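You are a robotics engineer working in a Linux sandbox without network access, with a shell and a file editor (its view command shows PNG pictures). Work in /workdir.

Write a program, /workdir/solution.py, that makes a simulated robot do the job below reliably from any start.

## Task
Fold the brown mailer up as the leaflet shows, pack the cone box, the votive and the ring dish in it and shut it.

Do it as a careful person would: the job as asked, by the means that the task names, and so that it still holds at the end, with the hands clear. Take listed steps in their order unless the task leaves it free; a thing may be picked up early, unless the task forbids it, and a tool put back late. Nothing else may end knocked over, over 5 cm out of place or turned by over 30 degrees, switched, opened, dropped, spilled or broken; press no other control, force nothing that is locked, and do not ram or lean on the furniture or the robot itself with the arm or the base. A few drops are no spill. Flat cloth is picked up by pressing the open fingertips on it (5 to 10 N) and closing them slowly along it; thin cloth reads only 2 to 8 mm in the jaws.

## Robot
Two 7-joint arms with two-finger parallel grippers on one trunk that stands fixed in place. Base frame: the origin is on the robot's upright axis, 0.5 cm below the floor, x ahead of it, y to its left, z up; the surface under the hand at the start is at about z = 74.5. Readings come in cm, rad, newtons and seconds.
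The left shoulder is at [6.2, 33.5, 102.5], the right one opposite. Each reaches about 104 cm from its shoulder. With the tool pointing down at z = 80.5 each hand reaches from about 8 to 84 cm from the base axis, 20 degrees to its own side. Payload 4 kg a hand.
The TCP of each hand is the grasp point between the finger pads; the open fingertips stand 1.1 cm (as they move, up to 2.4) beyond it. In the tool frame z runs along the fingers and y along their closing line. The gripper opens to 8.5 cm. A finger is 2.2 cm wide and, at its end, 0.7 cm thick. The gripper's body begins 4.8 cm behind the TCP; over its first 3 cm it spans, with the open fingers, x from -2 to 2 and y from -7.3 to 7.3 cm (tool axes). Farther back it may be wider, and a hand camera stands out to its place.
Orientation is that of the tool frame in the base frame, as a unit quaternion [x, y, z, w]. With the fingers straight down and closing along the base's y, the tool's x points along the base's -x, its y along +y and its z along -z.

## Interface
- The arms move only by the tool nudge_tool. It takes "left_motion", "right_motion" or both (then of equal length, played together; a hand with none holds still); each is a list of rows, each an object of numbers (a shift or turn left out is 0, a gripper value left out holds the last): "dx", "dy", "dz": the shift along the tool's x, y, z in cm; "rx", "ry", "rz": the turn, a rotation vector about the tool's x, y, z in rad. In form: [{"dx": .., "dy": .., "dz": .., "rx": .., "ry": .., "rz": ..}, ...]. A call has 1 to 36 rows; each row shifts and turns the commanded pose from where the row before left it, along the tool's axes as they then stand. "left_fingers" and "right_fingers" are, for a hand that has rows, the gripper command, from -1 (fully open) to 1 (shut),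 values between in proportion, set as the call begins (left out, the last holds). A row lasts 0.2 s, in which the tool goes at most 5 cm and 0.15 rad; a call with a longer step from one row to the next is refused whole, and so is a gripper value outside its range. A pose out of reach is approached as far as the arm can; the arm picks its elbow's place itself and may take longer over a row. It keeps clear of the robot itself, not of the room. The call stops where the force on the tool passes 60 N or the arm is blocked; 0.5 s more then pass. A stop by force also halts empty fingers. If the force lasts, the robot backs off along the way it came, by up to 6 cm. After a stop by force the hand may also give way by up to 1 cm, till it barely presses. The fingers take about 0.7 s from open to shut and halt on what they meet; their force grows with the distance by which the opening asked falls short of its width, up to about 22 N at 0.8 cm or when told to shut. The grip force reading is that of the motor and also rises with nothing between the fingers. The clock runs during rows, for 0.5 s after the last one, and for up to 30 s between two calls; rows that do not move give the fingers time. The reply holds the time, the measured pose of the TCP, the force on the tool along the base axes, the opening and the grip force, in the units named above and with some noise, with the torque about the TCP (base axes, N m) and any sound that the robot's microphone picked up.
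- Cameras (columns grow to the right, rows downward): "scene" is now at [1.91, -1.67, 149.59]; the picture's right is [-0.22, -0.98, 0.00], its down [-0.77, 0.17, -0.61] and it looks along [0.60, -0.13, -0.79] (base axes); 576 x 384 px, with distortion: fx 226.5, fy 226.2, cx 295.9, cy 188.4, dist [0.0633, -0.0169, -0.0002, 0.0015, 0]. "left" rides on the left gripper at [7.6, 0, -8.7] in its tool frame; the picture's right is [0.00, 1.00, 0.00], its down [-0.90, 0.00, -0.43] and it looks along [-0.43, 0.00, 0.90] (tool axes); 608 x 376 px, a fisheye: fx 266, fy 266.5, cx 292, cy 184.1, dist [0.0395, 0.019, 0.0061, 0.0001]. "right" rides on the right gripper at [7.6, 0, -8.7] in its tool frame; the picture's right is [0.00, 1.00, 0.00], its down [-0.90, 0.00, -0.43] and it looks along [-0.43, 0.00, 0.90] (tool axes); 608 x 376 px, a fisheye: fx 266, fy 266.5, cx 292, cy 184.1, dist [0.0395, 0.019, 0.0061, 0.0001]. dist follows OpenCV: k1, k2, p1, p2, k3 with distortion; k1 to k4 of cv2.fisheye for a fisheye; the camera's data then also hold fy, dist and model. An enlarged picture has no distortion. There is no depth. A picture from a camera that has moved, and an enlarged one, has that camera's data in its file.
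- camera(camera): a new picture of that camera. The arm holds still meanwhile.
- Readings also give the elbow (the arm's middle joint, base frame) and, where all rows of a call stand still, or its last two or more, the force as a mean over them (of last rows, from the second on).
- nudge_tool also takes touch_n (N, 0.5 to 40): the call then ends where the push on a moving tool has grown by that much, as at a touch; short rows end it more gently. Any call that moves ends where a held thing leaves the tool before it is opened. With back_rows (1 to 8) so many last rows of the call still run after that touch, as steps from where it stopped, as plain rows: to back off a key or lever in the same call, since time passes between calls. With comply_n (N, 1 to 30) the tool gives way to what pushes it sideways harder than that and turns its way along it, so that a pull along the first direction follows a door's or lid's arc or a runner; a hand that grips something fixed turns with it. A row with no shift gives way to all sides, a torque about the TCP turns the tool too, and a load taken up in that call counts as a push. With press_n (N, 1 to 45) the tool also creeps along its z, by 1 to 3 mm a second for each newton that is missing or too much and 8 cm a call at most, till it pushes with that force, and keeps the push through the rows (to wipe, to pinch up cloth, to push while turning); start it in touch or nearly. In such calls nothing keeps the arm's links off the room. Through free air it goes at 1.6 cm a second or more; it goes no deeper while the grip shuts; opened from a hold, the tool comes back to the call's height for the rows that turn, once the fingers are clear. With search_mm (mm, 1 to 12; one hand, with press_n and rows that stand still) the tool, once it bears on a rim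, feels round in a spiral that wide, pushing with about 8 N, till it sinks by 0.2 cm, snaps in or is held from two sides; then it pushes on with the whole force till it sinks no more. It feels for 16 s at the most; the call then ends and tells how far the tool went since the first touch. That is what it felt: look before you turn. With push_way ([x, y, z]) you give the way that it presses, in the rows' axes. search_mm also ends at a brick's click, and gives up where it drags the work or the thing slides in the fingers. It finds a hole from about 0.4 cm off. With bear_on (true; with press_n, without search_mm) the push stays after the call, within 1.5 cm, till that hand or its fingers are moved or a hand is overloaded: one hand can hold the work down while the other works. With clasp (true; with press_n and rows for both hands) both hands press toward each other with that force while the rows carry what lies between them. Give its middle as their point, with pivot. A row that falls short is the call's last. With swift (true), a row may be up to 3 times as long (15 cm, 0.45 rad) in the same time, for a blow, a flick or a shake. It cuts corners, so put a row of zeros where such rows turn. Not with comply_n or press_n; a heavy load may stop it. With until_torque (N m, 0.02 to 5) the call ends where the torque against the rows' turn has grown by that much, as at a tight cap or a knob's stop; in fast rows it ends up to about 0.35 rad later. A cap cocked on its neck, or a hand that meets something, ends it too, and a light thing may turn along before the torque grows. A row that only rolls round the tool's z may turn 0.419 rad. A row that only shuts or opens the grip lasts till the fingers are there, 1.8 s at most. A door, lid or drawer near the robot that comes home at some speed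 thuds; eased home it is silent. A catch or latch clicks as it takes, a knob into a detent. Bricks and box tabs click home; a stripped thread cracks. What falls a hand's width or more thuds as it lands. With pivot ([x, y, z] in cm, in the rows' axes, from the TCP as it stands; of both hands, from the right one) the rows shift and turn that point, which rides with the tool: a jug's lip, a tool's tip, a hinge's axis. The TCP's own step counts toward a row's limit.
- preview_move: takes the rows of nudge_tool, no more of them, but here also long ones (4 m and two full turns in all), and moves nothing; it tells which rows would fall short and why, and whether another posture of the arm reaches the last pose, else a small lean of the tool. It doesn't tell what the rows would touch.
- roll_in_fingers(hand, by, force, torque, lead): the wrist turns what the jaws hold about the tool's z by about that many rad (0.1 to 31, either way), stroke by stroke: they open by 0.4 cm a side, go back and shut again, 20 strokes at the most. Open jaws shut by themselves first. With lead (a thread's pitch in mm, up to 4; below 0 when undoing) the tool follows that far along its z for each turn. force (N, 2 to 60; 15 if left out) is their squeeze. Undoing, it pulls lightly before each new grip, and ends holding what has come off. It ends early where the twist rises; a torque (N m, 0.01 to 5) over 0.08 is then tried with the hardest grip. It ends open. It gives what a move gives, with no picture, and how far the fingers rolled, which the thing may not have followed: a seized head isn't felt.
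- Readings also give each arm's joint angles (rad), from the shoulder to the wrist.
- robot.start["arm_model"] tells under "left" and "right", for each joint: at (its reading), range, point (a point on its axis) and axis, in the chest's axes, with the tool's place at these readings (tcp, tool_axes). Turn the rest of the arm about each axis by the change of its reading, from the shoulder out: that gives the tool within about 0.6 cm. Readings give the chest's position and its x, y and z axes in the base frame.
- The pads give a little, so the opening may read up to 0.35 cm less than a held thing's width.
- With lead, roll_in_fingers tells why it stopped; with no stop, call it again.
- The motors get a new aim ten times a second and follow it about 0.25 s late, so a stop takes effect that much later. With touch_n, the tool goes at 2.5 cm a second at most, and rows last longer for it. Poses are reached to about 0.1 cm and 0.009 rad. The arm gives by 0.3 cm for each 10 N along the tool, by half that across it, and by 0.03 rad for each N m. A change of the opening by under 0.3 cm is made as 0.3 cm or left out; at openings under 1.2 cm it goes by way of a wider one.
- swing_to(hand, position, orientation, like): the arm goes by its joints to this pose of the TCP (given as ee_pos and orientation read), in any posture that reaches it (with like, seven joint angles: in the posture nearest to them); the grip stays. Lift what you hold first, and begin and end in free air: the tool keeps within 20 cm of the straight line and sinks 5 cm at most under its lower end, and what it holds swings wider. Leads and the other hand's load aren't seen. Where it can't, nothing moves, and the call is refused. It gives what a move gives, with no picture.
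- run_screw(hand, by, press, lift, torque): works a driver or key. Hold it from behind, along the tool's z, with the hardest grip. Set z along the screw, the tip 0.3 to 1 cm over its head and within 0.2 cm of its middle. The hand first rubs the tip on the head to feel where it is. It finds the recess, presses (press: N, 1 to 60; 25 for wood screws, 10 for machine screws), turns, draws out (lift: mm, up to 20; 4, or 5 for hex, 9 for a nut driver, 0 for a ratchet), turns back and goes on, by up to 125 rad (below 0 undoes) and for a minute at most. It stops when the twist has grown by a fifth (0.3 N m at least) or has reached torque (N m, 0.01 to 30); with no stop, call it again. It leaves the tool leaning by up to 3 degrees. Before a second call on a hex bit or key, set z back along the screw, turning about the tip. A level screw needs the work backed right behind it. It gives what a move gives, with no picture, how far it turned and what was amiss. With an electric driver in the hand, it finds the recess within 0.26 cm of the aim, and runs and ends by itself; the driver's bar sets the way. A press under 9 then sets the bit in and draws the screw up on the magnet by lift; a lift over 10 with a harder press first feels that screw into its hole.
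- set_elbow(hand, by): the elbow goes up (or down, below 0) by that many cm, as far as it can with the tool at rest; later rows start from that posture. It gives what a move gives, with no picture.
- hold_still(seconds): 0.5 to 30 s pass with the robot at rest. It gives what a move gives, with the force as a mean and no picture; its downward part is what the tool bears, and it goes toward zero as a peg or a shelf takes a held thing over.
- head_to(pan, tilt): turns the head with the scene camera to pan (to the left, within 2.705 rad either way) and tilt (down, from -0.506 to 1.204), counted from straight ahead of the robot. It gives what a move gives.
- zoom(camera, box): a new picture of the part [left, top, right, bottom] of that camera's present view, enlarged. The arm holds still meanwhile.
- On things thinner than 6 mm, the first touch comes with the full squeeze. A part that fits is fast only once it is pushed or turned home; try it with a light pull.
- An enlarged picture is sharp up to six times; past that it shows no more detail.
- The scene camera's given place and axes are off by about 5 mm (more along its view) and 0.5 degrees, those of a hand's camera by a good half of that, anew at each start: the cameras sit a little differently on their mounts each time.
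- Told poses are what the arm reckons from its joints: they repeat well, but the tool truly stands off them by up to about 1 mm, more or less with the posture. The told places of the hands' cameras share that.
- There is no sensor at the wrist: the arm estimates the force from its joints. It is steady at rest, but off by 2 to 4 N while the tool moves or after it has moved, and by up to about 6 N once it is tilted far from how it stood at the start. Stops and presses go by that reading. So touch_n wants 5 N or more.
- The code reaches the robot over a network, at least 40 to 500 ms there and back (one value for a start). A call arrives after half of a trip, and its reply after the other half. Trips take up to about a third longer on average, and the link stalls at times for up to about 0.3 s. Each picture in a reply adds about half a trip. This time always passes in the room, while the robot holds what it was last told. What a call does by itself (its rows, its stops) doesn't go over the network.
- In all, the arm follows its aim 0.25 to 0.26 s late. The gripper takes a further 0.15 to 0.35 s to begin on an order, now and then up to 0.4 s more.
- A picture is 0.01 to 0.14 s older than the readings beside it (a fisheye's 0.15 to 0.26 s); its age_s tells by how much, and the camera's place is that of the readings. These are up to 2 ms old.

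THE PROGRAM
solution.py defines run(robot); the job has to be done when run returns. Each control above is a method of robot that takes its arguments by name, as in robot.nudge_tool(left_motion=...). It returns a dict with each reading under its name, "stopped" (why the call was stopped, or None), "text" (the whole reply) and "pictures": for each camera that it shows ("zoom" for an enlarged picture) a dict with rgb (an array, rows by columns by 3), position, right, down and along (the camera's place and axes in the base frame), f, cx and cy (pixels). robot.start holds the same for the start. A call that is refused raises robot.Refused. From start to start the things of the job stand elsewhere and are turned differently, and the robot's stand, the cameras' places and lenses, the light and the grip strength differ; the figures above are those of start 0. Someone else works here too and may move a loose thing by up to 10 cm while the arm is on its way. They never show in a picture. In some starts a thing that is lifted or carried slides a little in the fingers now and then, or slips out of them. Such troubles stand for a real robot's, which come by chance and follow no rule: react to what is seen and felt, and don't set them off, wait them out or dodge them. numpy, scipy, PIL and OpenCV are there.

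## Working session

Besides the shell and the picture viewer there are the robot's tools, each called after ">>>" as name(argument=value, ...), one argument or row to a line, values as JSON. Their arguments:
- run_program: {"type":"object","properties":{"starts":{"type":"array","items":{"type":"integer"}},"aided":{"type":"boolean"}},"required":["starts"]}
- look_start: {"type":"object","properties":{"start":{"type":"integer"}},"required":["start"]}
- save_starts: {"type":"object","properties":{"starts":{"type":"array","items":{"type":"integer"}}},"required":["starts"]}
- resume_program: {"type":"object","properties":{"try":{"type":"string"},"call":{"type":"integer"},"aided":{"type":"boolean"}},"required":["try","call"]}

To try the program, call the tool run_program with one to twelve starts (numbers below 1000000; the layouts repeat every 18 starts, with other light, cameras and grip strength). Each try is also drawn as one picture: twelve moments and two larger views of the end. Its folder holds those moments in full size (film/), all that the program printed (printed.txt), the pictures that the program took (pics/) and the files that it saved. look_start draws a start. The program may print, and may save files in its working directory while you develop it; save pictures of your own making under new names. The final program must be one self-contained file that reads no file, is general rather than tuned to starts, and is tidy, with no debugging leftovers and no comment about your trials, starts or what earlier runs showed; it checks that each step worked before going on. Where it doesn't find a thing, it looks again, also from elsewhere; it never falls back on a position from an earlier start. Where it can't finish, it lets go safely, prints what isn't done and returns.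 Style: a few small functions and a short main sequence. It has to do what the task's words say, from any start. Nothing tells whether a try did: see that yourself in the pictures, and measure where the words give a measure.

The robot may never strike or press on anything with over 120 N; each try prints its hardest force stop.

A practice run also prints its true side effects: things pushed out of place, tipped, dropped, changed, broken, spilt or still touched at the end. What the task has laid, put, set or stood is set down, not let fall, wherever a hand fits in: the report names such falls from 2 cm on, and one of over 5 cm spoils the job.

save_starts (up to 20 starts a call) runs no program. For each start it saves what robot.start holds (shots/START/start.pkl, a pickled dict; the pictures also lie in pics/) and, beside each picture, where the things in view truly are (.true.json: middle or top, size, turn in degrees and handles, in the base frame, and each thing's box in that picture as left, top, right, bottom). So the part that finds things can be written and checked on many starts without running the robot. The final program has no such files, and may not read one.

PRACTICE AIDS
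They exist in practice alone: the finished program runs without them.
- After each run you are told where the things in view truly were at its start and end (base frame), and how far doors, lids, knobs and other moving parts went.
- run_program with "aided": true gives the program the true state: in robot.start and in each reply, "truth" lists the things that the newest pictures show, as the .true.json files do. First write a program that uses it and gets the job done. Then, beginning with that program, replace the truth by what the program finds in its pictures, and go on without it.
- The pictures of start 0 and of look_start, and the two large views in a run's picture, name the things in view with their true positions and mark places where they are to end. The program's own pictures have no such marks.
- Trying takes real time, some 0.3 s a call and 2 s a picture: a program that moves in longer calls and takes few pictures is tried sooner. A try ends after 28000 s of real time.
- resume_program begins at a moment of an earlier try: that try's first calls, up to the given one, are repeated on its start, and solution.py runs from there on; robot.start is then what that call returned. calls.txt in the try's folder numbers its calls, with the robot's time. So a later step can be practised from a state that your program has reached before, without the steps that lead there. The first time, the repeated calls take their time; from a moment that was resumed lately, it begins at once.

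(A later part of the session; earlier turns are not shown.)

```bash
cd /workdir; cat > dev/s <<'EOF'
#!/bin/bash
# short summary of a run
/workdir/dev/l "$@" | grep -E 'runs/|survey off|  pin|  check|slide by|inside|heard|Trouble:|Error|REFUSED|  box|spot|search' | sed 's/.*runs\//\n/; s/fold_//; s/check //; s/  */ /g; s/\[ /[/g; s/ 0\. *\]/]/; s/origin.*//; s/array//g; s/! heard://; s/-1\.00/ok/' | tr '\n' ';' | sed 's/;;/\n/g'; echo
EOF
chmod +x dev/s; dev/s | sed -E 's/([0-9]\.[0-9]{2})[0-9]+/\1/g'
```

```text
;071_start1; search flat mailer [35. -19. 74.5] 0.69;REFUSED swing_to park it found no way there; nothing moved
071_start10; search flat mailer [55. 20. 74.5] 0.65; search flat mailer [56. 20. 73.26] 0.75; survey off [-0.01 -0.02 0.04] 0.44 ;spot (([55. , 13. , 73.26]), 15) (([55. , 12. , 73.26]), 5); pin [0.12 0.1]; front_wall 1.00; front_wall ok; front_ear 1.00; front_ear 1.00; front_ear 1.00;<run_path>.Trouble: front_ear did not work on the left
071_start3; search flat mailer [48. -6. 74.5] 0.84; search flat mailer [48. -5. 74.87] 0.80; survey off [0.01 0.02 0.03] 0.36 ;spot (([53. , -4. , 74.87]), 5) (([53. , -4. , 74.87]), 5); pin [-0.02 0.05]; front_wall 1.00; front_wall ok; front_ear ok; back_ear ok; crease_side ok; pin [0.04 -0.08]; back_ear ok; slide by [4.67 2.06] -5.75; slide by [0.17 1.16] -2.38; front_ear ok; crease_side ok;  click, click;  click, click; box [0.06 0.01] 0.46 162; inside ring dish 0.00; search ring dish [72.95 -26. 74.87] 0.97; box [0.01 0.01] 0.19 155; inside ring dish 0.49; inside votive 0.00; search votive [72.95 18.1 74.87] 0.96; box [0.01 0.01] -0.05 161; inside votive 0.44; inside cone box 0.00; search cone box [64.85 -30.5 74.87] 0.96; box [0.03 0.] 0.08 157; inside cone box 0.45; slide by [-1.08 0.87] -3.33; flap 0.87; lid(rig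, eyes, lid_spot);<run_path>.Trouble: the left hand missed the card;
```

```bash
cd /workdir; wc -l dev/*.py; ls; ls runs 2>/dev/null | tail -5
```

```text
  291 dev/core.py
   16 dev/cv.py
   79 dev/dry.py
   18 dev/dry2.py
   31 dev/e1.py
   21 dev/e2.py
   16 dev/e3.py
   23 dev/e4.py
   28 dev/e5.py
   23 dev/e6.py
   18 dev/e7.py
   12 dev/ed.py
  269 dev/fold.py
   18 dev/hand.py
   91 dev/lib0.py
   18 dev/m.py
  212 dev/main.py
   69 dev/pack.py
  157 dev/see.py
   51 dev/spy.py
   22 dev/t1.py
    8 dev/t2.py
    9 dev/t3.py
   12 dev/t4.py
   10 dev/t5.py
   18 dev/t6.py
    9 dev/t7.py
   12 dev/t8.py
   15 dev/top.py
 1576 total
__pycache__
dev
pics
runs
shots
solution.py
start0
tmp
069_start0
070_start0
071_start1
071_start10
071_start3
```

```bash
cd /workdir; cat dev/core.py
```

```text
from collections import namedtuple
from itertools import product

import cv2
import numpy as np
from scipy import ndimage
from scipy.spatial.distance import cdist
from scipy.spatial.transform import Rotation

X, Y, Z = np.eye(3)
SIDE = {"left": 1, "right": -1}
OTHER = {"left": "right", "right": "left"}


class Trouble(Exception):
    """A step could not be done."""


# ---------------------------------------------------------------- poses

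def vec(*parts):
    return np.array(parts, float)


def turn(axis, degrees):
    """Rotation matrix about an axis of any length."""
    return Rotation.from_rotvec(np.radians(degrees) * np.asarray(axis) / max(np.linalg.norm(axis), 1e-9)).as_matrix()


def heading(way):
    return np.degrees(np.arctan2(way[1], way[0]))


def tool(spin, u=0.0, v=0.0):
    """Fingers down, spun about the vertical, with the wrist leaning toward u and v (degrees)."""
    return turn(np.cross(Z, [u, v, 0]), np.hypot(u, v)) @ turn(Z, spin) @ np.diag([-1.0, 1, -1])


def tip_offset(axes, gap, facing=None):
    """From the TCP to the middle of the fingertips, or to their working edge that faces a given way."""
    x, y, _ = (0, 0, 0) if facing is None else np.asarray(facing) @ axes
    edge = (1.1 * np.sign(x), 0) if abs(x) > abs(y) else (0, -gap / 2 * np.sign(y))
    return axes @ vec(*edge, np.sqrt(5.75 ** 2 - (gap / 2 - 0.57) ** 2) - 3.31)


def tips_at(point, axes, gap=0.0, facing=None):
    return np.asarray(point, float) - tip_offset(axes, gap, facing), axes


def shifted(pose, way):
    return pose[0] + way, pose[1]


def carried(frame, pose):
    """A pose that is given within a frame, as seen from outside it."""
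    return frame[0] + frame[1] @ pose[0], frame[1] @ pose[1]


def in_steps(paths, step):
    """Cuts paths of equally many poses alike into steps that fit a row."""
    out = [[path[0]] for path in paths]
    for goals in list(zip(*paths))[1:]:
        legs = [(p, R, q - p, Rotation.from_matrix(R.T @ S).as_rotvec()) for (*_, (p, R)), (q, S) in zip(out, goals)]
        count = 1 + int(max(max(np.linalg.norm(d) / step, np.linalg.norm(r) / 0.14) for _, _, d, r in legs))
        for way, (p, R, d, r) in zip(out, legs):
            way += [(p + k * d, R @ Rotation.from_rotvec(k * r).as_matrix()) for k in np.arange(1, count + 1) / count]
    return out


def rows(poses):
    """Rows for nudge_tool that lead from each pose to the next."""
    steps = [np.r_[R.T @ (q - p), Rotation.from_matrix(R.T @ S).as_rotvec()] for (p, R), (q, S) in zip(poses, poses[1:])]
    return [dict(zip(("dx", "dy", "dz", "rx", "ry", "rz"), step.tolist())) for step in steps]


# ---------------------------------------------------------------- arms

class Arm:
    """Kinematics of one arm in the base frame, for many postures at once."""

    HAND = np.array([(0, 0, -22, 4), (0, 0, -13, 4.2), (5, 2.5, -15, 2.8), (5, -2.5, -15, 2.8), (8, 0, -10, 2.2),
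                     (-4, 0, -10, 2.3), (0, 4.8, -6, 2.3), (0, -4.8, -6, 2.3), (0, 0, 0, 2.4)])
    RADII = np.r_[[5.5] * 4, [5] * 4, HAND[:, 3]]

    def __init__(self, model, chest):
        self.model, self.chest = {key: np.array(value) for key, value in model.items()}, chest

    def shape(self, joints):
        """Points and axes of the joints, and the tool's position and axes."""
        R, t, points, axes = np.tile(np.eye(3), (len(joints), 1, 1)), self.chest, [], []
        for point, axis, angle in zip(self.model["point"], self.model["axis"], (joints - self.model["at"]).T):
            points.append(R @ point + t)
            axes.append(R @ axis)
            R = R @ Rotation.from_rotvec(np.outer(angle, axis)).as_matrix()
            t = points[-1] - R @ point
        return np.stack(points, 1), np.stack(axes, 1), R @ self.model["tcp"] + t, R @ self.model["tool_axes"].T

    def solve(self, pose, joints, rounds):
        """Moves postures to a pose by the least joint motion, as the robot does; also gives what they miss it by."""
        for _ in range(rounds):
            points, axes, tcp, R = self.shape(joints)
            miss = np.hstack([(pose[0] - tcp) / 30, Rotation.from_matrix(pose[1] @ R.swapaxes(1, 2)).as_rotvec()])
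            J = np.concatenate([np.cross(axes, tcp[:, None] - points) / 30, axes], 2)
            step = (J @ np.linalg.solve(J.swapaxes(1, 2) @ J + 1e-4 * np.eye(6), miss[..., None]))[..., 0]
            joints = joints + step / np.maximum(1, np.abs(step).max(1, keepdims=True) / 0.4)
        return joints, np.linalg.norm(miss, axis=1)

    def balls(self, joints):
        """Middles of balls that cover the arm and the hand."""
        points, _, tcp, R = self.shape(joints)
        limbs = [points[:, a] + k * (points[:, a + 2] - points[:, a]) for a in (1, 3) for k in (0.25, 0.5, 0.75, 1)]
        return np.concatenate([np.stack(limbs, 1), tcp[:, None] + self.HAND[:, :3] @ R.swapaxes(1, 2)], 1)

    def play(self, joints):
        """How far the joints are from their ends."""
        return np.minimum(joints - self.model["range"][:, 0], self.model["range"][:, 1] - joints).min(1)


class Rig:
    """The robot, driven in the mailer's frame: u toward the lid, v to the left, z up from the table."""

    def __init__(self, robot):
        self.robot, self.state = robot, robot.start
        self.arms = {hand: Arm(robot.start["arm_model"][hand], vec(*robot.start["chest position"])) for hand in SIDE}
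        self.origin, self.axes = vec(50, 0, 74.5), np.eye(3)
        self.aim = {hand: self.reading(hand) for hand in SIDE}
        self.holder = None
        self.wall = Y, -100.0
        self.travel = 11.0

    def reading(self, hand):
        return vec(*self.state[hand + "_ee_pos"]), Rotation.from_quat(self.state[hand + "_orientation"]).as_matrix()

    def joints(self, hand):
        return np.array([self.state[hand + "_joint angles"]])

    def to_base(self, pose):
        return carried((self.origin, self.axes), pose)

    def to_frame(self, pose):
        return self.axes.T @ (pose[0] - self.origin), self.axes.T @ pose[1]

    def pose(self, hand):
        return self.to_frame(self.reading(hand))

    def gap(self, hand):
        return self.state[hand + "_gripper_width"]

    def tip(self, hand, facing=None):
        position, axes = self.pose(hand)
        return position + tip_offset(axes, self.gap(hand), facing)

    def force(self, hand):
        return self.axes.T @ self.state[hand + "_contact_force"]

    def ride(self, hand):
        """From now on the frame goes along with this hand, which holds the mailer."""
        self.holder = hand and (hand, self.tip(hand), self.pose(hand)[1][:, 1])

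    def place(self, pose):
        """Sets the frame to the mailer's pose as seen."""
        self.origin, self.axes = pose
        self.ride(self.holder and self.holder[0])

    def take(self, reply):
        self.state = reply
        if self.holder:
            hand, tip, across = self.holder
            self.axes = self.axes @ turn(Z, np.degrees(np.arcsin(np.cross(across, self.pose(hand)[1][:, 1])[2])))
            self.origin[:2] += (self.axes @ (self.tip(hand) - tip))[:2]

    def move_both(self, paths, step=4.5, **options):
        """Runs the hands through their poses; returns why the robot stopped early, or None."""
        ways = in_steps([[self.aim[hand], *map(self.to_base, path)] for hand, path in paths.items()], step)
        for first in range(0, len(ways[0]) - 1, 36):
            part = {hand: way[first:first + 37] for hand, way in zip(paths, ways)}
            self.take(self.robot.nudge_tool(**{hand + "_motion": rows(way) for hand, way in part.items()}, **options))
            why = "out of reach" if "out of reach" in self.state["text"] else self.state["stopped"]
            self.aim.update({hand: self.reading(hand) if why else way[-1] for hand, way in part.items()})
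            if why:
                return why
        return None

    def move(self, hand, *path, step=4.5, **options):
        """Runs one hand through its poses, going on where mere card has brushed past the fingers."""
        why = self.move_both({hand: path}, step, **options)
        for _ in range(5):
            if why and "left the tool" in why:
                path = path[np.argmin([np.linalg.norm(p - self.pose(hand)[0]) for p, _ in path]):]
                why = self.move_both({hand: path}, step, **options)
        if why:
            raise Trouble(f"the {hand} hand was stopped: {why}")

    def touch(self, hand, way, newtons=5.0, step=0.12):
        """Feels along `way`; tells whether the hand met something."""
        return "force" in (self.move_both({hand: [shifted(self.to_frame(self.aim[hand]), way)]}, step, touch_n=newtons) or "")

    def shift(self, hand, way, **options):
        self.move(hand, shifted(self.to_frame(self.aim[hand]), way), **options)

    def rise(self, hand):
        """Draws the hand straight up until its fingertips are at the travelling height."""
        if self.tip(hand)[2] < self.travel - 0.5:
            self.move(hand, self.above(self.pose(hand)))

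    def grip(self, hand, gap):
        self.take(self.robot.nudge_tool(**{hand + "_motion": [{"dz": 0.0}], hand + "_fingers": float(1 - gap / 4.25)}))

    def pinch(self, hand):
        self.grip(hand, 0)
        if self.gap(hand) < 0.12:
            raise Trouble(f"the {hand} hand missed the card")

    def bear(self, hand, newtons):
        """Presses down and keeps doing so; the frame then goes along with this hand."""
        down = self.aim[hand][1].T @ -Z
        self.take(self.robot.nudge_tool(**{hand + "_motion": [{"dz": 0.0}] * 4}, press_n=newtons, bear_on=True, push_way=down.tolist()))
        self.aim[hand] = self.reading(hand)[0] - 0.04 * newtons * Z, self.aim[hand][1]
        self.ride(hand)

    def wait(self, seconds):
        self.take(self.robot.hold_still(seconds=seconds))

    def room(self, hand, joints):
        """How far postures keep from the wall, the robot's trunk, the other arm and the joints' ends (cm)."""
        arm, other = self.arms[hand], OTHER[hand]
        balls, others = arm.balls(joints), self.arms[other].balls(self.joints(other))[0]
        x, y, z = balls.transpose(2, 0, 1)
        gaps = [balls @ self.wall[0] - self.wall[1], np.hypot(x + 2, y) - 8, np.maximum(x - 14, z - 90),
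                (cdist(balls.reshape(-1, 3), others) - Arm.RADII).min(1).reshape(x.shape) - 1]
        return np.minimum((np.min(gaps, 0) - Arm.RADII).min(1), 25 * arm.play(joints))

    def route(self, hand, path):
        """The postures by which to swing to a path so that the arm has most room there and along it, and that room."""
        arm, now, here = self.arms[hand], self.joints(hand), self.reading(hand)[0]
        poses = in_steps([[self.to_base(pose) for pose in (self.above(path[0]), *path, self.above(path[-1]))]], 4.0)[0]
        aim = -SIDE[hand] * np.radians(heading(poses[0][0] - arm.model["point"][1]))
        seeds = vec(aim, 0.6, 0, 1.5, 0, 0.8, 0) + np.random.default_rng(0).uniform(-1, 1, (150, 7)) * (1.2, 0.6, 1.5, 0.5, 2, 1, 3)
        joints = (arm.solve(poses[0], np.vstack([now, seeds]), 25)[0] + np.pi) % (2 * np.pi) - np.pi
        change, route, rooms, bends = joints - now, [], [], []
        cost = np.abs(joints[:, 2] + 0.2) + 0.3 * np.abs(change[:, :6]).max(1) + (joints[:, 5] < 0)
        for k in np.arange(1, 13) / 12:
            position = here + k * (poses[0][0] - here)
            between, miss = arm.solve((position, arm.shape(now + k * change)[3]), now + k * change, 3)
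            upright = arm.balls(between)[..., 2].min(1) > position[2] - 1
            rooms.append(np.where((miss < 0.02) & upright, self.room(hand, between) + max(0, 3 - self.room(hand, now)[0]), -20))
            route.append(between)
        for pose in poses:
            joints, miss = arm.solve(pose, joints, 2)
            rooms.append(np.where(miss < 0.05, self.room(hand, joints), -20))
            bends.append(np.abs(joints[:, 5]))
        cramp = np.interp(rooms, [-20, -0.2, 0, 2, 7], [99, 20, 7, 2, 0])
        best = np.argmin(cost + cramp.max(0) + cramp.mean(0) + np.interp(np.min(bends, 0), [0, 0.3], [8, 0]))
        stride = 12 // min(4, 1 + int(np.abs(change[best, :6]).max() / 0.5))
        return np.array(route)[stride - 1::stride, best], np.min(rooms, 0)[best]

    def roomy(self, hand, paths, ample=1.0):
        """The first of several paths that leaves the arm ample room, else the best of them."""
        rooms = []
        while len(rooms) < len(paths) and max(rooms, default=0) < ample:
            rooms.append(self.route(hand, paths[len(rooms)])[1])
        return paths[np.argmax(rooms)]

    def above(self, pose):
        return shifted(pose, max(0.0, self.travel - pose[0][2] - tip_offset(pose[1], 0)[2]) * Z)

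    def swing(self, hand, route):
        for joints, position, axes in zip(route, *self.arms[hand].shape(route)[2:]):
            self.take(self.robot.swing_to(hand=hand, position=position.tolist(), like=joints.tolist(),
                                          orientation=Rotation.from_matrix(axes).as_quat().tolist()))
            self.aim[hand] = self.reading(hand)
            if "left the tool" not in (self.state["stopped"] or "left the tool"):
                raise Trouble(f"the {hand} arm was stopped: {self.state['stopped']}")

    def unwind(self, hand):
        """Brings an arm whose shoulder is bent over backward into the usual posture."""
        now = self.joints(hand)[0]
        if now[1] < 0:
            self.swing(hand, np.linspace(now, [0.1, 0.1, 0, 1.7, 0, 1.35, now[6]], 4)[1:])

    def reach(self, hand, gap, *path):
        """Brings the hand over the work to the first pose of a path, in a posture that suits the rest of it."""
        self.rise(hand)
        if abs(self.gap(hand) - gap) > 0.15:
            self.grip(hand, gap)
        route, room = self.route(hand, path)
        log('   room %.1f' % room, len(route), route[-1])
        if room < -1:
            raise Trouble(f"the {hand} arm has no room for its next move")
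        self.swing(hand, route)
        self.move(hand, self.above(path[0]), path[0])
```

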